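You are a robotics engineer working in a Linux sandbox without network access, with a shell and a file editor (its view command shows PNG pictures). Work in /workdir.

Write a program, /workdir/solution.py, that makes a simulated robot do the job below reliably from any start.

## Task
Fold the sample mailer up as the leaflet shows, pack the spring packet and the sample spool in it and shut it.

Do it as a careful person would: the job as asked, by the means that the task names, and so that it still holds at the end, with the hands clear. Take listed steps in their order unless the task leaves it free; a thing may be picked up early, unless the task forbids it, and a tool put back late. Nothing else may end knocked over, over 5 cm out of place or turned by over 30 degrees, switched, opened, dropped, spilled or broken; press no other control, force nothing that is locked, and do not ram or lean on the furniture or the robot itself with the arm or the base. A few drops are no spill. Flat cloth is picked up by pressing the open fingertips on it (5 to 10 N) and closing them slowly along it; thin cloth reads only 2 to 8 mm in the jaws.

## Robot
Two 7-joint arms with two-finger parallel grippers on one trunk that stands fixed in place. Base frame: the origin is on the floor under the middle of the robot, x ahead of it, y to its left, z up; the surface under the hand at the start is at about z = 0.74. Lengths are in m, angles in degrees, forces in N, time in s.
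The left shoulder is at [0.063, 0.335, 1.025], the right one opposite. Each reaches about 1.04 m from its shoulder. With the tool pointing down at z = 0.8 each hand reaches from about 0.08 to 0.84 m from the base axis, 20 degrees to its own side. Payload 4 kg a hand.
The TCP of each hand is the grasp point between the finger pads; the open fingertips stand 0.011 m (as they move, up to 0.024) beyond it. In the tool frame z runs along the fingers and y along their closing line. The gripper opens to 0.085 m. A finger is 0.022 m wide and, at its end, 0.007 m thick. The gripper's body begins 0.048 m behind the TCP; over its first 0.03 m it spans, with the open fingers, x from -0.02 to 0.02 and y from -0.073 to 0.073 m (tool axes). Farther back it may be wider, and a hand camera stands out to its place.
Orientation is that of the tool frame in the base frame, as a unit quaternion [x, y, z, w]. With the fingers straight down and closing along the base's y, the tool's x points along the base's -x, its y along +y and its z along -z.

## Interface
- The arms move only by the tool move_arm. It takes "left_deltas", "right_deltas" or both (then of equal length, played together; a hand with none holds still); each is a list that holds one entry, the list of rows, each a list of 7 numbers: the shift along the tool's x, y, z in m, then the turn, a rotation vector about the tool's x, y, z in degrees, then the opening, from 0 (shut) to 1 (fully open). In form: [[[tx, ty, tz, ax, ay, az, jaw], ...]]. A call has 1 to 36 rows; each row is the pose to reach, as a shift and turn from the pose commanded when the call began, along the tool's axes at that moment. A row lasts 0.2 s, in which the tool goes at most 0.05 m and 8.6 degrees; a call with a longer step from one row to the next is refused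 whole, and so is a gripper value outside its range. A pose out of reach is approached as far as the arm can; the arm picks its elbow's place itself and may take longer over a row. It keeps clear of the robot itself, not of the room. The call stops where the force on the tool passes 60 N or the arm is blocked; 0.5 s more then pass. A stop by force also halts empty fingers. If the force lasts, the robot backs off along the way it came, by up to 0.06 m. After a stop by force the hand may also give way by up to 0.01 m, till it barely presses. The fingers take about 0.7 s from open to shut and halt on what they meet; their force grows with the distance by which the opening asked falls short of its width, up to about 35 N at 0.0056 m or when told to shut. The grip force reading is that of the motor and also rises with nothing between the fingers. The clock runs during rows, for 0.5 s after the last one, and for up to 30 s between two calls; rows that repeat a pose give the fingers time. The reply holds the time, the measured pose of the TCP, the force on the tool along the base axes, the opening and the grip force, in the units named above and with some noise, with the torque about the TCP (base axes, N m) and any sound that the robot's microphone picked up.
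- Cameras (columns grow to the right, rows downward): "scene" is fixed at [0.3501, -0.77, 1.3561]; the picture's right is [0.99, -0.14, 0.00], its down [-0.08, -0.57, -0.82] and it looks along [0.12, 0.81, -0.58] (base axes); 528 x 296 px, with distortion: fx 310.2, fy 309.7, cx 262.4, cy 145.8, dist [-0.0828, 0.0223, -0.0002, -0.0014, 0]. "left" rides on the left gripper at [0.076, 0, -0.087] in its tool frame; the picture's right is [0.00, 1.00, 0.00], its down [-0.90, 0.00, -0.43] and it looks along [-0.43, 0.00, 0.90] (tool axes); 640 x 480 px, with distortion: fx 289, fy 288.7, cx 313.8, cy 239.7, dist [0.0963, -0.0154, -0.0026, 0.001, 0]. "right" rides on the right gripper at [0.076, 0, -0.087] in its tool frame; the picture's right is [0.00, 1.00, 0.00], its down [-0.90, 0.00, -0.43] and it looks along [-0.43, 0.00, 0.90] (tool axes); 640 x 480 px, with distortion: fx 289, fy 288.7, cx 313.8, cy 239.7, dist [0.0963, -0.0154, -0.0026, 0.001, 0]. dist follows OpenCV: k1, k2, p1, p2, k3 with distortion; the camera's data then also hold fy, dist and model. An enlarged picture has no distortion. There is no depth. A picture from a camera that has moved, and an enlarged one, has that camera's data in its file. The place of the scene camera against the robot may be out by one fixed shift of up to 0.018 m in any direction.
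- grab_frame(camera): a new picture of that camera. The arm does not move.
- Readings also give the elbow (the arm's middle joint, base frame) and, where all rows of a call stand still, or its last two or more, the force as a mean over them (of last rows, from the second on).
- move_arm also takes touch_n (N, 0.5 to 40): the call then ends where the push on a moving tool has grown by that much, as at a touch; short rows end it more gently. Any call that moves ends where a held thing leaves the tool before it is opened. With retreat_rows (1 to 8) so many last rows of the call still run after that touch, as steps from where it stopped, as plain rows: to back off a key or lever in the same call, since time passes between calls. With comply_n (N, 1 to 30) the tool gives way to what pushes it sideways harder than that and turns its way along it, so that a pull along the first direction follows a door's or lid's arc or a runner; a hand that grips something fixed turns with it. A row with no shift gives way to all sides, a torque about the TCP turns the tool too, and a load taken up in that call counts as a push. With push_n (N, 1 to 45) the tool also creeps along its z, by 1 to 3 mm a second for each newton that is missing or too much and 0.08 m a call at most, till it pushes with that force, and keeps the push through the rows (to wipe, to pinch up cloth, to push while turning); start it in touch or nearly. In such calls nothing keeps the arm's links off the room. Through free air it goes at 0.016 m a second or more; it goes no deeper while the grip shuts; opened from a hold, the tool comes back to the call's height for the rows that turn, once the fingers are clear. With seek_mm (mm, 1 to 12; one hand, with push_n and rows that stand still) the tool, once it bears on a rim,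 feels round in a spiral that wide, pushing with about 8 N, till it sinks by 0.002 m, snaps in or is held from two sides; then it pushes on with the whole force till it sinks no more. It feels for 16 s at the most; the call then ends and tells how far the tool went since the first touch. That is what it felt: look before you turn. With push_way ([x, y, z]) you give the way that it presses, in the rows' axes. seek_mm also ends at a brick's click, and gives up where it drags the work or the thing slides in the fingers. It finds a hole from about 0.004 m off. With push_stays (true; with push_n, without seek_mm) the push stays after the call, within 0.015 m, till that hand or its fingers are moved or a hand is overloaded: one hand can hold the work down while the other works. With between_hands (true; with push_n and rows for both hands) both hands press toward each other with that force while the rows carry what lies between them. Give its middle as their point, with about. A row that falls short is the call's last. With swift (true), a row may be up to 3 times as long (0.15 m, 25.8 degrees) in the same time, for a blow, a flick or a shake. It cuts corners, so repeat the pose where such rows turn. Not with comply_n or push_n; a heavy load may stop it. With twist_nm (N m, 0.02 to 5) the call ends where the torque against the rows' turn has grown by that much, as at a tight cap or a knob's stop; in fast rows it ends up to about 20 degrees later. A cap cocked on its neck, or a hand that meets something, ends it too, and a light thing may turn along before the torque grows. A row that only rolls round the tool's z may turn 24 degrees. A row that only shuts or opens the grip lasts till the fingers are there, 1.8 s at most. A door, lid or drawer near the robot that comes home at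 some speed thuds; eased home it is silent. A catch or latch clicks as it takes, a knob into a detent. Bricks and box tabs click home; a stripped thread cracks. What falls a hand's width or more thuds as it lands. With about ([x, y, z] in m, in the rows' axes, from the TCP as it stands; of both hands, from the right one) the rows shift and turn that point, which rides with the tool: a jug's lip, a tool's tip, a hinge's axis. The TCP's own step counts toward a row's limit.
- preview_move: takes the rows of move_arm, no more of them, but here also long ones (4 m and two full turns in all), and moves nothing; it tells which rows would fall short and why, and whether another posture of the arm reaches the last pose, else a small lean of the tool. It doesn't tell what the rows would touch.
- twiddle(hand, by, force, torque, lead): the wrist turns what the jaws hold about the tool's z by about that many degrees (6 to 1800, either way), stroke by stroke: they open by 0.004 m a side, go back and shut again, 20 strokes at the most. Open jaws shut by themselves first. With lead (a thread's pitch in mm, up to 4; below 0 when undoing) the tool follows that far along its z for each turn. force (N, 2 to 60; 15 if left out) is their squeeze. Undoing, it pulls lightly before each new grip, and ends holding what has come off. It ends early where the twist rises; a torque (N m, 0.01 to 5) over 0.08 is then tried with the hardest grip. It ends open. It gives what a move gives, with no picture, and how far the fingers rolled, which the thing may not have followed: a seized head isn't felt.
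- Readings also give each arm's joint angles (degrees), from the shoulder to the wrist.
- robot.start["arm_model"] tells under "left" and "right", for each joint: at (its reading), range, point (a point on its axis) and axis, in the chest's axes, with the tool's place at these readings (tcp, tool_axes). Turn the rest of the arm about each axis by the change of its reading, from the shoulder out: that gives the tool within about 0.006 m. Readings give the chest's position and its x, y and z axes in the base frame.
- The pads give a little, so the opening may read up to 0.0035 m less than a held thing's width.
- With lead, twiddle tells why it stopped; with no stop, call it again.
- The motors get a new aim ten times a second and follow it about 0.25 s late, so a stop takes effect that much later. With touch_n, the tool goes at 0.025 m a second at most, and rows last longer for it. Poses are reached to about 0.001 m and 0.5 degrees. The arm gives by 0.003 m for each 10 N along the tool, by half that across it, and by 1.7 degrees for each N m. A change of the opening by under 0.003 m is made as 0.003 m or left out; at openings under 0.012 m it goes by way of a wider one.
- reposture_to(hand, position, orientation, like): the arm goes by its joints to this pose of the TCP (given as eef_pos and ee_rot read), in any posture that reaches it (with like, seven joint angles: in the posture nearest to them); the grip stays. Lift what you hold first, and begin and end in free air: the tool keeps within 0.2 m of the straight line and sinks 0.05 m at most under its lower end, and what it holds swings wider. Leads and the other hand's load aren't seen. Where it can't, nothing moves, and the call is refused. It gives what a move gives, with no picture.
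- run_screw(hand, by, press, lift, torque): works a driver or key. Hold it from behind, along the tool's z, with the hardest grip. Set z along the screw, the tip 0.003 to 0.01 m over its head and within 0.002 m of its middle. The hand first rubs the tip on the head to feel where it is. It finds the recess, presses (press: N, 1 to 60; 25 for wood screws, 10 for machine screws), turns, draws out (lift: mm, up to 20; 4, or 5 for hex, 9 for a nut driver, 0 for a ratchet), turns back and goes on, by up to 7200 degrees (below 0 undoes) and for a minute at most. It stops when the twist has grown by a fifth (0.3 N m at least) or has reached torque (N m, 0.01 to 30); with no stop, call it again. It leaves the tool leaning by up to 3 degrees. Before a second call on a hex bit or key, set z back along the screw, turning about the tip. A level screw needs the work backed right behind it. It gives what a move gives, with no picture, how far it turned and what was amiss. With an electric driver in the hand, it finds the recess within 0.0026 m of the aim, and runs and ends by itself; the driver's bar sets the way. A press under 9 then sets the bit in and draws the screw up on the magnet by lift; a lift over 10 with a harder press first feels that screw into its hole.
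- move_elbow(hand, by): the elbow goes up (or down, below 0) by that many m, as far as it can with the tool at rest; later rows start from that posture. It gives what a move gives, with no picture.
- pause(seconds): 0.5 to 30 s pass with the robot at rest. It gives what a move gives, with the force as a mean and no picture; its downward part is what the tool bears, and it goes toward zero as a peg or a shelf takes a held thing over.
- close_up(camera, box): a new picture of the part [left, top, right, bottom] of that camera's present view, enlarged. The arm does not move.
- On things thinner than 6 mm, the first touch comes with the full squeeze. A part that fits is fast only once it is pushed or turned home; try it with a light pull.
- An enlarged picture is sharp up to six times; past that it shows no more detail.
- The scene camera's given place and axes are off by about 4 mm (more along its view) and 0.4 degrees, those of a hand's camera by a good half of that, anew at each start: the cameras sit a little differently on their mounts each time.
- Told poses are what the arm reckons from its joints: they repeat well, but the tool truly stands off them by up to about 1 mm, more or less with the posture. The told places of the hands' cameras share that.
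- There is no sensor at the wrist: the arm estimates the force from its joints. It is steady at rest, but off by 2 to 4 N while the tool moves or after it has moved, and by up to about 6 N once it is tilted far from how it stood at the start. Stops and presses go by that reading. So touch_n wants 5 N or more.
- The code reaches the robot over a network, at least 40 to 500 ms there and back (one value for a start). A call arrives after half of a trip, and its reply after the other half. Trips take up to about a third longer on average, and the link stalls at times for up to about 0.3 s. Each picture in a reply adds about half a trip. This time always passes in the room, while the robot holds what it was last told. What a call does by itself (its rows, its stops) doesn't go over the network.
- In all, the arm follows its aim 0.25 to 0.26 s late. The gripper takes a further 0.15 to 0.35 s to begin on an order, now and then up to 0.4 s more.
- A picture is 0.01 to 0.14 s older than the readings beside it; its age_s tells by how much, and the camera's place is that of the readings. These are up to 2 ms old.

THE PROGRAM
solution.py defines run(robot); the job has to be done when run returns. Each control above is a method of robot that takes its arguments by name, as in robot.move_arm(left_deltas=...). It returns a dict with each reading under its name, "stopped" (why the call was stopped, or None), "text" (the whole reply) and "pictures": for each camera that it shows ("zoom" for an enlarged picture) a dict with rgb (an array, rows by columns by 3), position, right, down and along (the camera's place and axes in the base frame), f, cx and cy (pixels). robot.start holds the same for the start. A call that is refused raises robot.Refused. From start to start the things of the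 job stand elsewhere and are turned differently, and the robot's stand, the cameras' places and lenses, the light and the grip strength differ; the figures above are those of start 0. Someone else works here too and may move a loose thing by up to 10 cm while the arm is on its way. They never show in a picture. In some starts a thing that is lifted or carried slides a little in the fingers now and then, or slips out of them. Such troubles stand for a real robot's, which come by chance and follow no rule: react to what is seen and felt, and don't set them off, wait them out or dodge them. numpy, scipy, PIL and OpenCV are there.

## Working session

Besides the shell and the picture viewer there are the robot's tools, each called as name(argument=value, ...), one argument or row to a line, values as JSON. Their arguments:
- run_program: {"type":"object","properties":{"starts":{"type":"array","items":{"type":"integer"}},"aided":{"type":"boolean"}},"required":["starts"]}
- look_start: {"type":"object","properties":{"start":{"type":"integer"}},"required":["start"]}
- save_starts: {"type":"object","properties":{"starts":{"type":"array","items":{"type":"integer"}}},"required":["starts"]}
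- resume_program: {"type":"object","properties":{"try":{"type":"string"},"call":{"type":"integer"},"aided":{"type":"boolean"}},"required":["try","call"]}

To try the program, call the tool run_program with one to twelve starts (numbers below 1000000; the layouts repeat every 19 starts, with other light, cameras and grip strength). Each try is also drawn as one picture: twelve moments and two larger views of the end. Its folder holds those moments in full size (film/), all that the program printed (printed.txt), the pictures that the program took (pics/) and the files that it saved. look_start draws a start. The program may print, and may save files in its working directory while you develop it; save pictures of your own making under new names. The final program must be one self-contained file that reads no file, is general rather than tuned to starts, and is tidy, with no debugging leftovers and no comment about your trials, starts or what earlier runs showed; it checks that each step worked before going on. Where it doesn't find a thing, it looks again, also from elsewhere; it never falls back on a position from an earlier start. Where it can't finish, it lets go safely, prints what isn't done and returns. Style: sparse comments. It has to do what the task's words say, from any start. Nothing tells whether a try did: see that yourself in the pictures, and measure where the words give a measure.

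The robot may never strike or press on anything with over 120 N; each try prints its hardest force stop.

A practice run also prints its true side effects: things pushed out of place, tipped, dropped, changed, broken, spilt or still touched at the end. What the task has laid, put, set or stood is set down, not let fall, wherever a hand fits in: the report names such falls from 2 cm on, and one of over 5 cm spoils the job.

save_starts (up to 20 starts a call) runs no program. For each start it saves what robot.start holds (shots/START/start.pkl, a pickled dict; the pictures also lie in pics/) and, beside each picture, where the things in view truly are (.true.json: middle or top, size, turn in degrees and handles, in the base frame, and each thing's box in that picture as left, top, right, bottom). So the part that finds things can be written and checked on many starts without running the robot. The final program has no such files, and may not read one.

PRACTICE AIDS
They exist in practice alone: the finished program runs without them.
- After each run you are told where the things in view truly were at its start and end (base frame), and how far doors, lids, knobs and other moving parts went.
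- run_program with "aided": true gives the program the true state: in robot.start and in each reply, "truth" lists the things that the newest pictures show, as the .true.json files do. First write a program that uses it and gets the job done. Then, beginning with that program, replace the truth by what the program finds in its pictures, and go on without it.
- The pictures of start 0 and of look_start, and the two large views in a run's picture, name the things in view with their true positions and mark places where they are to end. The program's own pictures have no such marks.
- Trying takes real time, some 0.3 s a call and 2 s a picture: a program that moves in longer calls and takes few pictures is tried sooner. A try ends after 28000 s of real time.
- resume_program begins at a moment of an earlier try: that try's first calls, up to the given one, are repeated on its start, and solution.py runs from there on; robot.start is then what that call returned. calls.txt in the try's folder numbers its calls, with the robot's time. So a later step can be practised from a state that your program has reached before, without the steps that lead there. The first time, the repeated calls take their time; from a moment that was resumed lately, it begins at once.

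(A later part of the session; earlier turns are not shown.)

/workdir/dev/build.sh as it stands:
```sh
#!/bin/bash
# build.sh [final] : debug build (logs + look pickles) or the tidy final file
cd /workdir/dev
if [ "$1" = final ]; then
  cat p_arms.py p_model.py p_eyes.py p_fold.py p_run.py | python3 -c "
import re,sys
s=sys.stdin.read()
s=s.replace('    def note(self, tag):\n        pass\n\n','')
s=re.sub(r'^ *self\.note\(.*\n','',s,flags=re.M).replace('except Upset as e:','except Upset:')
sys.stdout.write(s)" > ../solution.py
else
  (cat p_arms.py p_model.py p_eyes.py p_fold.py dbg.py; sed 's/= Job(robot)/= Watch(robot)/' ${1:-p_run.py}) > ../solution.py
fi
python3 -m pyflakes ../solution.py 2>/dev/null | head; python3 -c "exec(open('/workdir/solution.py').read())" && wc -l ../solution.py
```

```bash
cd /workdir/dev && sed -n 420,720p ../solution.py
```

```text
    def contrast(heading):
        rim, outward = (points @ turn([0, 0, -heading]) for points in item_rim(item))
        foot = (((picture.position - centre - rim) * outward).sum(1, keepdims=True) > 0) * [0, 0, -ITEM_HEIGHT]
        inside, outside = (sample(picture.contrast[item], picture.project(points + shifts), np.nan)
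                           for points in (rim - margin * outward, rim + margin * outward + foot))
        sides = np.tanh(np.nan_to_num(inside - outside) / 0.25).reshape(-1, 4, 12).mean(2)
        return (sides.mean(1) + sides.min(1)) / 2
    place = [*centre[:2], 0]
    for span, step, turns in ((18, 2, np.arange(0, 180, 6)), (2.5, 0.5, np.arange(-5, 6))):
        shifts, margin = grid(place, span, step).reshape(-1, 1, 3), step / 2 + picture.depth(centre) / 220
        headings = place[2] + turns if item == PACKET else [0]
        score = np.array([contrast(heading) for heading in headings])
        a, k = np.unravel_index(score.argmax(), score.shape)
        place = np.array([*shifts[k, 0, :2], headings[a]])
    return score.max(), place


def find_item(pictures, item, centre, span, least=0.72):
    """The item's place and heading, from a patch of its colour that has its outline too, or None."""
    points = grid(centre, span, 3)
    fits = [(least, None)]
    for picture in pictures:
        colour = cv2.GaussianBlur(sample(picture.colour[item], picture.project(points)), (0, 0), 3.5)
        colour[points[..., 1] < TRUNK_DEPTH] = 0
        for _ in range(4):
            peak = points.reshape(-1, 3)[colour.argmax()]
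            if colour.max() > 0.8 * least:
                score, place = fit_item(picture, item, peak)
                fits.append((score * min(1, colour.max() / 0.8), place))
            colour[np.linalg.norm(points - peak, axis=2) < 45] = 0
    return max(fits, key=lambda fit: fit[0])[1]


def find_mailer(pictures, place, angles, panels):
    """The match, place and angles of the mailer: near the given place, else wherever it has got to."""
    def fit(guess, reach=2.5):
        found = guess, angles
        for _ in range(2):
            found = refine(pictures, found[0], search_angles(pictures, *found, panels), panels)
        return match(pictures, *found, reach), *found
    if place is None:
        return fit(search_place(pictures, WORK, angles, 260, 180), 4.5)
    near = fit(place)
    if near[0] > 0.55:
        return near
    far = fit(search_place(pictures, place, angles, 140, 40))
    return far if far[0] > near[0] + 0.1 else near


class Eyes:
    def __init__(self, arms):
        self.arms = arms
        self.mounts = {hand: np.zeros(7) for hand in NAME}
        self.casts = {}

    def pictures(self, hands):
        arms, pictures = self.arms, []
        arms.wait(0.6)
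        for hand in hands:
            (fingers, _), (others, body) = (gripper_hulls(*arms.table_pose(h), arms.gap(h)) for h in (hand, -hand))
            shot = arms.robot.grab_frame(camera=NAME[hand])['pictures'][NAME[hand]]
            pictures.append(Picture(shot, self.mounts[hand], self.casts.get(hand), fingers + others + [body]))
            self.casts[hand] = pictures[-1].cast
        return pictures


PARKING = {PACKET: (450, 540), SPOOL: (450, 440)}
FRONT_GRIP = way(-40, -58.3, 33, 180, (-25, -3), 50, MID)
WALL_GRIP = way(-90, -8, 9, -90, (0, -5), 30, MID)
CORNER_GRIP = way(-51, -58, 63, 0, (-58, 0), 16, MID)
FRONT_TILT = way(-40, -58.3, 61, 180, (-28, -3), 0, MID)
WALL_TILT = way(-92, -8, 11, -90, (-9, -5), 0, 8)
FLAP_VIEW = way(200, -20, 190, 180, (55, 0), 85)
BOX_VIEW = way(200, -20, 190, 180, (68, 0), 85)
SHUT_VIEW = way(190, 0, 80, 90, (60, 0), 85)


def press(x, y, az, lean, depth, top=90, drag=(0, 0)):
    low = 3 + 11 * sin(np.hypot(*lean))
    return [way(x, y, top, az, lean, 85), way(x, y, low + 6, az, lean, 85, 25),
            way(x + drag[0], y + drag[1], low - depth, az, lean, 85, SLOW)]


def edge_lift(hinge, out, length, az):
    """Shut fingers bear on a flap's edge and take it up by friction: the approach and the stroke."""
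    def arc(angle, inset, speed=SLOW):
        reach = length - inset
        return way(*(np.array(hinge) + np.array(out) * (11 + reach * cos(angle))),
                   reach * sin(angle) + 0.1 * max(inset, 0) - 2, az, speed=speed)
    return ([backed(arc(0, -8, FAST), 94), backed(arc(0, -8, FAST), 14), arc(0, -8, 8)],
            [arc(0, 19), arc(25, 19), arc(45, 13), arc(62, 7), arc(45, -12, MID), arc(3, -12, MID)])


def on_wall(end, angle, reach=52, lean=18, off=5, sink=0, speed=MID):
    return way(-25, end * (56.5 + reach * cos(angle) + off * sin(angle)), 1.4 + reach * sin(angle) - off * cos(angle) - sink,
               225 - 45 * end, (0, end * lean), speed=speed)


def lid_lines(rise, bend):
    """Seen from the side: the tuck's crease and the directions of the lid and the tuck."""
    lid, tuck = (np.array([-cos(a), sin(a)]) for a in (rise, rise - bend))
    return [56.5, 64.4] + 109.7 * lid, lid, tuck


def astride(rise, bend, x=52, slack=2, speed=8):
    """Jaws from the side over the tuck's crease, one pad's edge on the lid and one on the tuck."""
    crease, lid, tuck = lid_lines(rise, bend)
    a, b = crease - 45 * lid, crease + 38 * tuck
    slope = np.degrees(np.arctan2(b[1] - a[1], a[0] - b[0]))
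    y, z = (a + b) / 2 + 12 * np.array([sin(slope), cos(slope)])
    return way(x, y, z - 1, 180 - slope, (83, 0), min(85, np.linalg.norm(a - b) + slack), speed)


class Job:
    """Moves are written in the mailer's frame with the right hand as the main one, and mirrored for the left."""

    def __init__(self, robot):
        self.arms = Arms(robot)
        self.eyes = Eyes(self.arms)
        self.place = None
        self.angles = dict.fromkeys(PANELS, 0.)
        self.items = dict.fromkeys(WIDTH)
        self.doubted = np.zeros(3)
        self.side = RIGHT
        self.grip = None

    def own(self, *panels):
        return [f'{NAME[self.side]} {panel}' for panel in panels]

    def least(self, *panels):
        return min(self.angles[panel] for panel in self.own(*panels))

    def rolled(self):
        return self.least('top') > 20

    def to_table(self, w, place=None):
        place = self.place if place is None else place
        w = mirrored(w) if self.side == LEFT else w.copy()
        spin = turn([0, 0, place[2]])[:2, :2]
        w[:2], w[3], w[4:6] = place[:2] + spin @ w[:2], w[3] + place[2], spin @ w[4:6]
        return w

    def go(self, main=(), other=(), place=None, **options):
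        self.arms.move({hand: [self.to_table(w, place) for w in path]
                        for hand, path in ((self.side, main), (-self.side, other)) if path}, **options)

    def near(self, place, distance, angle):
        return np.hypot(*(self.place - place)[:2]) < distance and abs(wrap(self.place[2] - place[2])) < angle

    def until(self, done, act, look, trouble, tries=4):
        for attempt in range(tries):
            if done():
                return
            try:
                act(attempt)
            except Upset:
                self.let_go(*([self.side] if self.grip is not None else NAME))
            look()
        if trouble and not done():
            raise Failed(trouble)

    def let_go(self, *hands, by=24):
        opened = {hand: jaws(self.arms.at[hand], min(85, self.arms.at[hand][6] + by), 25) for hand in hands}
        self.arms.move({hand: [w] * 3 + [backed(w, 125)] for hand, w in opened.items()})

    # Looking

    def look(self, hands, panels=()):
        panels = [panel for panel in panels if panel != 'back' or self.angles[panel] != 90]
        for attempt in range(3):
            if attempt:
                self.arms.move({hand: [backed(self.arms.at[hand], 45)] for hand in hands})
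            quality, place, angles = find_mailer(self.eyes.pictures(hands), self.place, self.angles, panels)
            if quality > 0.5 - 0.08 * attempt:
                self.place, self.angles = place, angles
                return
        raise Failed('the mailer could not be found')

    def doubt(self, place):
        """Calls off a reach for something that seems to have gone, unless it was found there again after the last doubt."""
        if np.hypot(*(place - self.doubted)[:2]) > 4:
            self.doubted = place
            raise Upset('it has been moved')

    def confirm(self, *hands):
        if match(self.eyes.pictures(hands), self.place, self.angles, 20) < 0.45:
            self.doubt(self.place)

    def survey(self, spread=130):
        self.arms.move({h: [way(spread * h, 480, 320, 90, (0, -17))] for h in NAME})

    def survey_across(self, *panels):
        self.arms.move({h: [np.r_[self.arms.at[h][:2], 240, self.arms.at[h][3:7], FAST], way(140 * h, 435, 280, 90 - 90 * h, gap=85)]
                        for h in NAME})
        self.arms.unwind()
        self.look(NAME, panels)

    def survey_sides(self):
        self.go([BOX_VIEW], [mirrored(BOX_VIEW)], place=self.place * [1, 1, 0])
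        self.look(NAME, ('back', 'lid', 'tuck'))

    def view(self, *panels):
        """Looks with the main hand, and renews the other hand's grip if the mailer is not where it should hold it."""
        for _ in range(4):
            self.go([BOX_VIEW if self.rolled() else FLAP_VIEW], place=WORK)
            before = self.place
            self.look([self.side], ('back',) + panels)
            if self.near(before, 6, 2):
                self.place = before + 0.4 * (self.place - before)
            if self.arms.gap(-self.side) > 1.5 and self.near(WORK, 8, 4):
                return
            self.let_go(-self.side)
            self.take(self.grip)
        raise Failed('the mailer could not be held')

    # Getting ready

    def home(self, hand):
        self.arms.repose(hand, way(220 * hand, 520, 300, 90, (0, -15), 85))

    def clear_table(self):
        for hand in NAME:
            self.home(hand)
        for item in WIDTH:
            self.seek(item)
            self.until(lambda: abs(self.items[item][0]) > 400, lambda _: self.park(item), lambda: self.seek(item),
                       f'the {item} could not be moved aside', 6)
        self.survey()
        self.look(NAME)

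    def lay_across(self):
        self.side = RIGHT if wrap(self.place[2]) < 0 else LEFT
        goal = np.array([-45. * self.side, 435, -90 * self.side])
        self.until(lambda: self.near(goal, 15, 5), lambda _: self.turn_blank(goal), self.survey_across,
                   'the flat mailer could not be turned')

    def turn_blank(self, goal):
        begin = self.place

        def corner(place, sx, sy, out=0, z=0, az=0, speed=FAST):
            x, y, _ = turn([0, 0, place[2]]) @ [sx * (153 + out), sy * (64.5 + out), 0]
            return way(place[0] + x, place[1] + y, z, az + place[2], speed=speed)

        def reach(sx):
            return max(np.hypot(*(corner(begin, h * sx, h * self.side)[:2] - [335 * h, 63])) for h in NAME)

        def cage(*steps):
            self.arms.move({h: [corner(place, h * sx, h * self.side, out, z, az, v) for place, out, z, v in steps] for h in NAME})
        sx = min((1, -1), key=reach)
        middle = (begin[2] + goal[2]) / 2
        az = 90 + wrap(middle - 90, 180) - middle
        cage((begin, 12, 70, FAST), (begin, 12, 12, FAST), (begin, 12, -1.5, 6))
        self.confirm(*NAME)
        cage((begin, -0.5, -1.5, 4), *[(begin + (goal - begin) * k / 16, -0.5, -1.5, 25) for k in range(1, 17)])
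        self.place = goal
        cage((goal, 6, 0.5, 5), (goal, 6, 90, FAST))
        self.arms.move({h: [way(200 * h, 435, 160, 90 - 45 * h)] for h in NAME})

    def calibrate(self):
        """Three views of the flat mailer tell how the cameras sit on their mounts."""
        mounts = list(self.eyes.mounts.values())
        for _ in range(2):
            pictures = []
            for w in (FLAP_VIEW, way(130, -70, 140, 90, (0, -10), 85), way(140, -65, 280, 0, gap=85)):
                self.go([w], [mirrored(w)], place=WORK)
                pictures += self.eyes.pictures(NAME)
            self.arms.unwind()
            self.place, _ = refine(pictures, self.place, self.angles, mounts=mounts)
            if min(match([picture], self.place, self.angles) for picture in pictures) > 0.4:
                return
            for mount in mounts:
                mount[:] = 0
            self.look(NAME)
        raise Failed('the cameras do not agree on the mailer')

    # The packet and the spool

    def approach(self, x, heading=None):
        """The hand for an item and the hand's heading, which keeps the camera off the folded mailer."""
        hand = RIGHT if x > 0 else LEFT
        swing = 170 if self.rolled() and abs(x - self.place[0]) < 290 else 60
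        if heading is None:
            return hand, 90 + swing * hand
        middle = 90 + min(swing, 112) * hand
        return hand, middle + wrap(heading - middle, 180)

    def seek(self, item):
        """Finds the item from above the table, then from close by."""
        for spread in (130, 130, 320, 220, 420):
            if self.items[item] is None:
                self.survey(spread)
                self.items[item] = find_item(self.eyes.pictures(NAME), item, WORK, 640)
            if self.items[item] is not None:
                if self.packed(item):
                    return
                x, y, _ = self.items[item]
                hand, az = self.approach(x)
                hover = way(x - 23 * cos(az), y - 23 * sin(az), 130, az, gap=85)
                self.arms.move({hand: [backed(hover, max(0, self.arms.at[hand][2] - 150)), hover]})
                self.items[item] = place = find_item(self.eyes.pictures([hand]), item, (x, y), 180)
                if place is not None and np.hypot(place[0] - x, place[1] - y) < 45:
```

```bash
cd /workdir/dev && sed -n 720,1021p ../solution.py; ls /workdir
```

```text
                if place is not None and np.hypot(place[0] - x, place[1] - y) < 45:
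                    return
        raise Failed(f'the {item} could not be found')

    def pick(self, item, lean=0):
        def at(z, gap, speed=MID):
            return way(x, y, z + lean / 5, az, (lean * cos(az), lean * sin(az)), gap, speed)
        x, y, heading = self.items[item]
        self.side, az = self.approach(x, heading if item == PACKET else None)
        self.arms.move({self.side: [at(36, 80, FAST)]})
        place = find_item(self.eyes.pictures([self.side]), item, (x, y), 45, 0.4)
        if place is None or np.hypot(place[0] - x, place[1] - y) > 10:
            self.doubt(self.items[item])
        self.arms.move({self.side: [at(3, 80)] + [at(3, SQUEEZE[item])] * 3})
        self.carry(item, [at(20, SQUEEZE[item])])

    def carry(self, item, path):
        if self.arms.gap(self.side) < SQUEEZE[item] + 1.8:
            raise Upset('nothing between the fingers')
        self.arms.move({self.side: path}, carrying=True)

    def park(self, item):
        def at(z, speed):
            return way(PARKING[item][0] * self.side, PARKING[item][1], z, 90 + 90 * self.side, gap=SQUEEZE[item], speed=speed)
        self.pick(item)
        self.carry(item, [at(20, 25), at(3, SLOW)])
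        self.items[item] = at(3, SLOW)[[0, 1, 3]]
        self.let_go(self.side, by=35)

    def packed(self, item):
        if not self.rolled() or self.items[item] is None:
            return False
        x, y, _ = turn([0, 0, -self.place[2]]) @ [*(self.items[item][:2] - self.place[:2]), 0]
        return abs(x) < 75 and abs(y) < 45

    def put_in(self, item):
        def at(y, z, speed=MID, gap=SQUEEZE[item]):
            return way(59 - WIDTH[item] / 2 - z / 6, y, z, 270, (-11, -14), gap, speed)

        def beside(x, z):
            return way(x, -12, z, 270, (0, -14), SQUEEZE[item], 25)
        self.seek(item)
        if self.packed(item):
            return
        self.pick(item, 14)
        self.carry(item, [self.to_table(beside(200, 23))])
        self.look([-self.side])
        self.carry(item, [self.to_table(w) for w in (beside(170, 23), beside(145, 80), at(-12, 80, 25), at(0, 40), at(4, 13, SLOW))])
        self.go([at(4, 12, gap=WIDTH[item] + 9)] * 4 + [at(-14, 90, gap=WIDTH[item] + 9), way(135, -25, 180, 270, gap=85)])

    def pack(self):
        def look():
            self.survey_sides()
            place = find_item(self.eyes.pictures(NAME), item, self.place, 80)
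            if place is not None:
                self.items[item] = place
        self.let_go(-self.side)
        self.grip = None
        self.survey_sides()
        for item in WIDTH:
            self.until(lambda: self.packed(item), lambda _: self.put_in(item), look, f'the {item} could not be put in', 7)

    # Front and back wall

    def raise_front(self, attempt):
        ready, lift = edge_lift((-30, -56.5), (0, -1), 63, 270)
        self.go(press(-30, 22, 90, (0, 22), 22.5, drag=(4, -6)), ready)
        self.confirm(-self.side)
        if self.angles['front'] < 18:
            self.go(other=lift)
        sink = 9 if self.angles['front'] > 70 else 5
        self.go(other=[way(-30, y, z, 270, (0, -18), speed=v) for y, z, v in ((-132, 5, MID), (-110, 18, 8), (-72, 34, MID))]
                + [on_wall(-1, 120), on_wall(-1, 148, speed=8), on_wall(-1, 148, sink=sink)])
        self.arms.wait(12)
        self.go(other=[on_wall(-1, a) for a in (120, 95, 70)] + [way(-30, -110, 85, 270, (0, -18))])

    def crease_back(self, attempt):
        """Pulls the back wall up by the tuck flap, as the wall itself offers no free edge."""
        def swing(angle, gap=0, up=0):
            return way(0, 56.5 + 174.5 * cos(angle), 27 + up + 174.5 * sin(angle), 180, gap=gap, speed=25)
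        ready, lift = edge_lift((0, 229.2), (0, 1), 57, 90)
        self.go(ready)
        self.go(other=[way(0, 60, 110, 270, (0, -18), 85)] + press(0, 145, 270, (0, -28), 23, 50, drag=(4, 6)))
        self.confirm(self.side)
        if self.angles['tuck'] < 18:
            self.go(lift)
        self.go([way(0, 315, 45, 90), way(0, 262, 45, 180, gap=70), way(0, 262, 2, 180, gap=70, speed=MID),
                 way(0, 247, 4, 180, gap=70, speed=8), way(0, 232, 20, 180, gap=70, speed=8),
                 way(0, 229, 27, 180, gap=20), way(0, 229, 27, 180), way(0, 229, 27, 180)])
        if self.arms.gap(self.side) < 1.5:
            raise Upset('nothing between the fingers')
        self.go(other=[way(0, 145, 25, 270, (0, -28), 85, MID)] + press(0, 0, 270, (0, -15), 17, 25))
        self.go([swing(a) for a in range(10, 81, 10)])
        self.arms.wait(8)
        self.go([swing(a) for a in (70, 60, 50, 42)])
        self.go([swing(42, 60), swing(42, 60, 40)], [way(0, 0, 30, 270, (0, -15), 85, MID), way(0, 0, 75, 270, (0, -15), 85)])

    def raise_back(self, attempt):
        self.go([way(0, 290, 215, 180, (0, 25))], [way(-192, 20, z, 180, (-8, 0), 50, v) for z, v in ((125, FAST), (25, MID))]
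                + press(-192, 0, 180, (-8, 0), 24, 16))
        self.confirm(-self.side)
        sink = 14 if self.angles['back'] > 70 else 10
        self.go([way(-25, 280, 65, 180, (0, 55))]
                + [on_wall(1, *k, speed=16) for k in ((28, 150, 55, 10), (50, 135, 55, 10), (70, 110, 50, 10), (90, 80, 45, 8), (120, 52, 30))]
                + [on_wall(1, 146, speed=8), on_wall(1, 148, sink=sink, speed=SLOW)])
        self.arms.wait(20)
        self.go([on_wall(1, 120, 52, 30), on_wall(1, 90, 70, 45, 10), on_wall(1, 50, 120, 55)])

    def raise_walls(self):
        def look(*more):
            self.survey_across(*more, 'front', 'back', 'tuck', 'left front ear', 'right front ear', 'left back ear', 'right back ear')
            # Just creased, the mailer may rock over onto its lid; the next press brings the base down again.
            self.angles.update(back=self.angles['back'] + self.angles['base'], base=0.)
        self.until(lambda: self.angles['front'] > 75, self.raise_front, look, 'the front wall did not come up', 5)
        self.until(lambda: self.angles['front'] > 85, self.raise_front, look, None, 1)
        self.until(lambda: self.angles['back'] > 20, self.crease_back, lambda: look('base'), 'the back wall could not be creased', 5)
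        self.until(lambda: self.angles['back'] > 75, self.raise_back, look, 'the back wall did not come up')
        self.until(lambda: self.angles['back'] > 85, self.raise_back, look, None, 1)

    # Side walls

    def take(self, grip):
        """The other hand takes hold of the mailer, over from the main hand if that has it, and draws it to the work place."""
        self.grip = grip
        shut = jaws(grip, 0, 25)
        self.go(other=[backed(jaws(grip, grip[6], FAST), 85), grip] + [shut] * 3)
        if self.arms.at[self.side][6] == 0:
            self.let_go(self.side)
        if self.arms.gap(-self.side) > 1.5:
            count = 1 if self.near(WORK, 10, 5) else 12
            self.arms.move({-self.side: [self.to_table(shut, self.place + (WORK - self.place) * (k + 1) / count) for k in range(count)]})
            self.place = WORK

    def change_hands(self, grip):
        self.side = -self.side
        self.take(grip)

    def fold_ears(self, attempt):
        def at(x, y, gap=50, speed=FAST, z=20):
            return way(x, end * (y + gap / 2), z, 180, (40 + z, 0), gap, speed)
        for end, ear in ((1, 'back ear'), (-1, 'front ear')):
            if self.least(ear) < 55:
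                self.go([at(185, 100, z=40), at(128, 100), at(128, 55, speed=10), at(116, 34, speed=8), at(92, 26, speed=8, z=24),
                         at(68, 32, speed=8, z=31)] + dwell(at(68, 52, 12, z=31), 3))
                self.go([at(72, 34, z=31), at(120, 34, speed=MID, z=30), at(170, 34, z=30)])

    def crease_side(self, attempt):
        """The holder tilts the mailer, so that a finger gets under the side flap and bends it up."""
        def at(x, y, z, lean=55, speed=MID):
            return way(x, y, z, 270, (lean, 0), 0, speed)
        self.go([at(255, -20, 60, speed=FAST), at(245, -20, 11, speed=FAST)],
                [FRONT_TILT if self.grip is FRONT_GRIP else WALL_TILT], place=WORK)
        self.go([at(208, -20, 9)])
        self.go(other=[jaws(self.grip, 0)], place=WORK)
        self.go([self.on_side(a) for a in (20, 40, 60, 75, 60, 40)] + [at(215, -20, 55)])

    @staticmethod
    def on_side(angle):
        reach = min(112, 126 - 0.35 * angle)
        return way(95 + reach * cos(angle) + 7 * sin(angle), angle / 5 - 20, reach * sin(angle) - 6 * cos(angle), 270, (50, 0), 0, MID)

    def square_back(self):
        def at(x, gap, speed=FAST):
            return way(x, 61, 128, 180, (75, 0), gap, speed)
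        self.go([at(175, 60), at(120, 60), at(120, 20)] + dwell(at(120, 4), 5) + dwell(at(120, 40), 3) + [at(230, 40)])

    def roll_side(self, attempt):
        def at(x, z, lean, gap, speed=4):
            return fork(x, -4, z, 270, (lean, -5), gap, speed)

        def astride_wall(z, gap, lean=0):
            return way(min(90, 94.5 - gap / 2) - lean / 4, -8, z, 270, (lean, -5), gap, 2)

        def palm(z, gap):
            return way(89, 20, z, 270, (0, -30), gap, SLOW)
        self.square_back()
        if self.rolled():
            self.go([at(175, 98, 60, 80, FAST), at(100, 98, 55, 75, 10), at(76, 88, 45, 62, 8)])
        else:
            self.go([way(230, -20, 50, 270, (55, 0))] + [self.on_side(a) for a in (22, 40, 60, 75)])
            self.go([at(104, 94, 40, 50, 10), at(84, 91, 40, 50, 8)])
        self.angles.update(dict.fromkeys(self.own('outer', 'top', 'inner', 'front ear', 'back ear'), 90.))
        self.go([at(72, 79, 35, 50), at(69, 66, 30, 45), at(69, 56, 30, 45)])
        self.go([at(62, 51, 25, 42), at(62, 40, 10, 35), at(68, 25, 0, 27), at(62, 10, 0, 33)])
        squeeze = [astride_wall(10, 22)] * 2 + [astride_wall(10, 15)] * 2 + [astride_wall(10, 11)] * 3
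        rock = [astride_wall(10, 0)] * 2 + [astride_wall(12, 0, 8), astride_wall(9, 0)]
        push = ([astride_wall(16, 16)] * 3 + [palm(18, 16), palm(3, 16)] + [palm(3, 11)] * 3
                + [palm(-4, 11), palm(18, 11), astride_wall(10, 11)])
        for stroke in (squeeze + rock, rock, rock):
            self.go(stroke)
            self.go(push)
            if self.arms.clicks >= 2:
                break
        self.let_go(self.side, by=16)

    def side_wall(self):
        self.view(*self.own('front ear', 'back ear'))
        self.until(lambda: self.least('front ear', 'back ear') > 55, self.fold_ears,
                   lambda: self.view(*self.own('front ear', 'back ear')), 'the ears did not fold in')
        self.until(lambda: self.least('outer') > 24, self.crease_side, lambda: self.view(*self.own('outer')),
                   'a side flap did not come up')
        self.arms.clicks = 0
        self.until(lambda: self.arms.clicks >= 2, self.roll_side,
                   lambda: self.view(*self.own('outer', 'top', 'inner') * (self.arms.clicks < 2)),
                   'the tabs of a side wall did not click home', 3)

    def side_walls(self):
        self.arms.move({self.side: [self.to_table(FLAP_VIEW, WORK)]})
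        self.take(FRONT_GRIP)
        self.side_wall()
        self.change_hands(WALL_GRIP)
        self.side_wall()
        self.angles.update(front=90., back=90.)

    # The lid

    def fold_tuck(self, attempt):
        """Only just past square: the tuck's spring against the front wall is what keeps the lid shut."""
        def at(y, z, speed=8):
            return way(40, y, z, 55, (69, -48), 0, speed)
        self.go([way(170, -40, 230, 120, (70, -20)), at(36, 245, FAST)]
                + [at(69.5 - 57 * sin(k), 181 + 57 * cos(k)) for k in (35, 50, 70, 90)] + [at(6, 174)])
        self.go([at(0, 225, MID), way(170, -40, 220, 120, (70, -20), 44)])

    def fold_wing(self, attempt):
        def at(x, y, gap, speed=FAST):
            return way(x, y + gap / 2, 122, 180, (80, 0), gap, speed)
        self.go([at(175, 86, 44), at(122, 86, 44), at(122, 66, 44, 6), at(115, 40, 50, 8), at(88, 24, 55, 8), at(55, 28, 50, 8)])
        self.go([at(50, 45, 26, 6)] + dwell(at(52, 58, 0), 5))
        self.go([at(58, 32, 50)] * 2 + [at(110, 32, 50, MID), at(170, 30, 44)])

    def fold_flaps(self):
        def wing():
            self.until(lambda: self.least('wing') > 70, self.fold_wing, lambda: self.view(*self.own('wing')),
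                       'a wing of the lid did not fold')
        self.side = LEFT
        self.take(CORNER_GRIP)
        self.view('lid', 'tuck')
        wing()
        self.change_hands(CORNER_GRIP)
        self.view('lid', 'tuck')
        wing()
        self.until(lambda: self.angles['tuck'] > 44, self.fold_tuck, lambda: self.view('lid', 'tuck'), 'the tuck flap did not fold')

    def rise(self):
        return 180 - self.angles['back'] - self.angles['lid']

    def open_lid(self):
        def under(rise, x=55, speed=MID):
            crease, _, tuck = lid_lines(rise, self.angles['tuck'])
            return way(x, *(crease + 25 * tuck + 12 * tuck[::-1] * [-1, 1]), 180 - (90 - rise + self.angles['tuck']) / 2, (86, 0), 0, speed)
        self.take(CORNER_GRIP)
        self.view('lid', 'tuck')
        rise = self.rise()
        self.go([under(rise - 3, 160, FAST), under(rise - 3)] + [under(a) for a in np.linspace(rise, 112, 6)] + [under(85), under(85, 170)])
        self.view('lid', 'tuck')

    def close_lid(self, attempt):
        def push(z, speed=FAST):
            return way(-20, -30, z, 0, (-25, 0), 0, speed)
        if self.rise() > 25:
            if self.grip is None:
                self.open_lid()
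            rise, bend = self.rise(), self.angles['tuck']
            self.go([way(190, 20, 230, 180, (60, 0), 85), astride(rise + 8, bend - 4, 160, speed=FAST), astride(rise + 8, bend - 4, speed=25)]
                    + [astride(a, max(bend, k)) for a, k in ((85, 55), (70, 75), (56, 98)) if a < rise] + [astride(47, 121)] * 3)
            self.grip = None
            self.go([astride(47, 121)] * 6 + [astride(37, 121), astride(31, 121, speed=4)],
                    [CORNER_GRIP] * 4 + [backed(jaws(CORNER_GRIP, 16, 25), 100)])
            self.go([astride(25, 114, speed=4)], [way(-150, -60, 160, 0, (-45, 0))])
            self.go(other=[push(140), push(101, 8)])
            self.go([astride(25, 114, slack=22)] * 2 + [astride(25, 114, 105, 22, MID), way(190, -20, 150, 180, (70, 0), 85)])
        else:
            self.go(other=[push(140), push(105, MID)])
        self.go(other=[push(64, 4)])
        self.arms.wait(5)
        self.go(other=[push(72, 2), push(150)])

    def shut(self):
        def look():
            self.survey_sides()
            if self.rise() < 15:
                self.go([SHUT_VIEW], [mirrored(SHUT_VIEW)])
                self.look(NAME, ['lid'])
                self.go([BOX_VIEW], [mirrored(BOX_VIEW)])
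        self.until(lambda: self.rise() < 2.5, self.close_lid, look, 'the lid did not stay shut')


def run(robot):
    job = Job(robot)
    parts = {'folding the mailer up': (job.clear_table, job.lay_across, job.calibrate, job.raise_walls, job.side_walls),
             'packing the spring packet and the sample spool': (job.pack,),
             'shutting the lid': (job.fold_flaps, job.shut)}
    try:
        for part, steps in list(parts.items()):
            for step in steps:
                step()
            del parts[part]
    except (Failed, robot.Refused) as trouble:
        print(f'Not done: {", ".join(parts)} ({trouble}).')
        with suppress(Failed, robot.Refused):
            job.let_go(*NAME)
dev
pics
runs
shots
solution.py
start0
```

```bash
cd /workdir/dev && ./build.sh && cat dbg.py && cat sum.py
```

```text
1123 ../solution.py

import builtins, pickle
def print(*a, **k):
    with open('log.txt', 'a') as f: builtins.print(*a, file=f, **k)
np.set_printoptions(precision=1, suppress=True, linewidth=200)
SHORT = {'front wall':'F','back wall':'B','left front ear':'lfe','right front ear':'rfe','left back ear':'lbe','right back ear':'rbe','left outer wall':'lO','left wall top':'lT','left inner wall':'lI','right outer wall':'rO','right wall top':'rT','right inner wall':'rI','lid':'L','left lid wing':'lW','right lid wing':'rW','tuck flap':'K'}
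PANEL_OF = {k: k.replace(' wall', '').replace('lid wing', 'wing').replace(' flap', '') for k in SHORT}
def things(r): return {t['name']: t for t in r.get('truth', [])}
def true_place(r):
    th = things(r); m = th['sample mailer']; T = lambda p: complex(-p[1], p[0]) * 1000
    P, Q = [0], [T(m['centre'])]
    for k, v in {'front wall':-56.5j,'back wall':56.5j,'left outer wall':-93.3,'right outer wall':93.3}.items():
        if 'sample mailer '+k in th: P.append(v); Q.append(T(th['sample mailer '+k]['pivot']))
    for s, n in ((1,'right'),(-1,'left')):
        if abs(th.get(f'sample mailer {n} outer wall',{'now':9})['now']) < 2:
            for k, v in (('wall top',156.3),('inner wall',163.2)):
                if f'sample mailer {n} {k}' in th: P.append(s*v); Q.append(T(th[f'sample mailer {n} {k}']['pivot']))
    P, Q = np.array(P), np.array(Q); a = m['yaw'] + 90
    if len(P) > 3: a += np.clip(wrap(np.degrees(np.angle(((Q-Q.mean())*(P-P.mean()).conj()).sum())) - a), -.5, .5)
    c = Q.mean() - P.mean() * np.exp(1j*np.radians(a))
    return np.array([c.real, c.imag, wrap(a)])
SHOTS = []
class Spy:
    def __init__(self, robot): self.r = robot; self.start = robot.start; self.Refused = robot.Refused
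    def __getattr__(self, n):
        def f(**k):
            out = getattr(self.r, n)(**k)
            if n == 'grab_frame': SHOTS.append(out)
            odd = [l[:230] for l in out['text'].split('\n') if re.search('sound|reach|heard|stopped|limit|short|click|thud', l)]
            if odd: print('   !', out.get('time'), *odd)
            return out
        return f
class Noted(Job):
    was = {}
    def __init__(self, robot): super().__init__(Spy(robot))
    def note(self, tag):
        L = self.arms.reply; th = things(L); I = lambda v: ' '.join(str(int(round(x))) for x in v)
        now = {v: th['sample mailer '+k]['now'] for k, v in SHORT.items() if 'sample mailer '+k in th}
        new = {k: v for k, v in now.items() if abs(v - self.was.get(k, 0)) > 0.9}; self.was.update(new)
        s = ' '.join(f"{k}={v:.0f}" for k, v in new.items())
        lim = [(h, I(L[h + '_joint angles'])) for h in ('left', 'right') if (np.abs(L[h + '_joint angles']) > [168, 119, 168, 140, 168, 110, 168]).any()]
        print(f"{tag} t={L['time']:.0f}", s, *(('off', true_place(L) - self.place, 'tilt %d' % th['sample mailer']['tilt'] if th['sample mailer']['tilt'] else '') if 'sample mailer' in th and self.place is not None else ()), 'FL', I(self.arms.force(LEFT)), 'FR', I(self.arms.force(RIGHT)), *lim, 'g %.1f %.1f' % (self.arms.gap(LEFT), self.arms.gap(RIGHT)))
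class Watch(Noted):
    count = 0
    def __init__(self, robot):
        import sys
        super().__init__(robot); plain = self.eyes.pictures; self.th = {}
        def pictures(hands):
            SHOTS.clear(); out = plain(hands); f = sys._getframe(1); kind = f.f_code.co_name; panels = f.f_locals.get('panels', ())
            if kind == 'look' and 'panels' in f.f_locals: kind = f.f_back.f_back.f_code.co_name
            th = {}
            for r in SHOTS: th.update(things(r))
            self.th = th; self.arms.reply['truth'] = list(th.values()); Watch.count += 1; self.kind = kind
            pickle.dump(dict(kind=kind, pics=[r['pictures'][NAME[h]] for r, h in zip(SHOTS, hands)], truth=th, guess=self.place, angles=dict(self.angles), panels=panels,
                             place=true_place(self.arms.reply) if 'sample mailer' in th else self.place, hands=list(hands), items=dict(self.items), side=self.side, mounts={h: m.copy() for h, m in self.eyes.mounts.items()}, casts=dict(self.eyes.casts),
                             at=dict(self.arms.at), reply={k: v for k, v in self.arms.reply.items() if k != 'pictures'}), open('look_%02d.pkl' % Watch.count, 'wb'))
            self.last = out
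            return out
        self.eyes.pictures = pictures
        finder = find_item
        def spy_item(pictures, item, *a):
            out = finder(pictures, item, *a); t = self.th.get(item)
            print(f'ITEM {Watch.count} {self.kind} {item[7:]}', out, *(('err', (out[:2] - [-1000 * t['centre'][1], 1000 * t['centre'][0]])) if t and out is not None else ()))
            return out
        globals()['find_item'] = spy_item
    def look(self, hands, panels=()):
        super().look(hands, panels); th = self.th
        true = {v: th['sample mailer ' + k]['now'] for k, v in PANEL_OF.items() if 'sample mailer ' + k in th}
        print(f"LOOK {Watch.count} {self.kind} t={self.arms.reply['time']:.0f}", self.place, 'm %.2f' % match(self.last, self.place, self.angles), *(('err', self.place - true_place(self.arms.reply)) if 'sample mailer' in th else ()),
              *[f"{SHORT[k]}={self.angles[v]:.0f}" + (f"/{true[v]:.0f}" if v in true else '') for k, v in PANEL_OF.items() if self.angles[v] not in (0, 90) and (v in panels and (abs(self.angles[v]) > 6 or 'ear' not in v) or abs(self.angles[v] - true.get(v, self.angles[v])) > 4)])
import sys,re,glob,numpy as np
n=sys.argv[1] if len(sys.argv)>1 else sorted(glob.glob('/workdir/runs/*'))[-1].split('/')[-1][:3]
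lim=float(sys.argv[2]) if len(sys.argv)>2 else 3
for d in sorted(glob.glob(f'/workdir/runs/{n}_*')):
    L=open(d+'/log.txt').read().split('\n'); print('==',d.split('/')[-1],' '.join(f"{k}x{sum(l.startswith(k+' ') for l in L)}" for k in('picked','turned','lifted','front','pinched','back','ear','under','square','seat','wing','tuck','half','pressed')))
    cal=False; reach=0
    for l in L:
        if l.startswith('lifted'): cal=True
        m=re.search(r' m ([\d.]+)(?: err \[(.*?)\])?',l)
        if l.startswith('LOOK'):
            e=np.abs(np.array((m.group(2) or '0 0 0').split(),float))*[1,1,3]
            if float(m.group(1))<0.62 or e.max()>(lim if cal else 6) or ' look ' in l: print('  ',l[:150])
        elif l.startswith('ITEM'):
            if 'None' in l: print('  ',l)
        elif l.startswith('   !'):
            if 'click' not in l and not ('left the tool' in l): print(l[:150])
        elif re.match('UPSET|half|edge|opened',l) or "('" in l: print('  ',l[:170])
    try: print(open(d+'/printed.txt').read().strip()[-600:],end='')
    except OSError: pass
```

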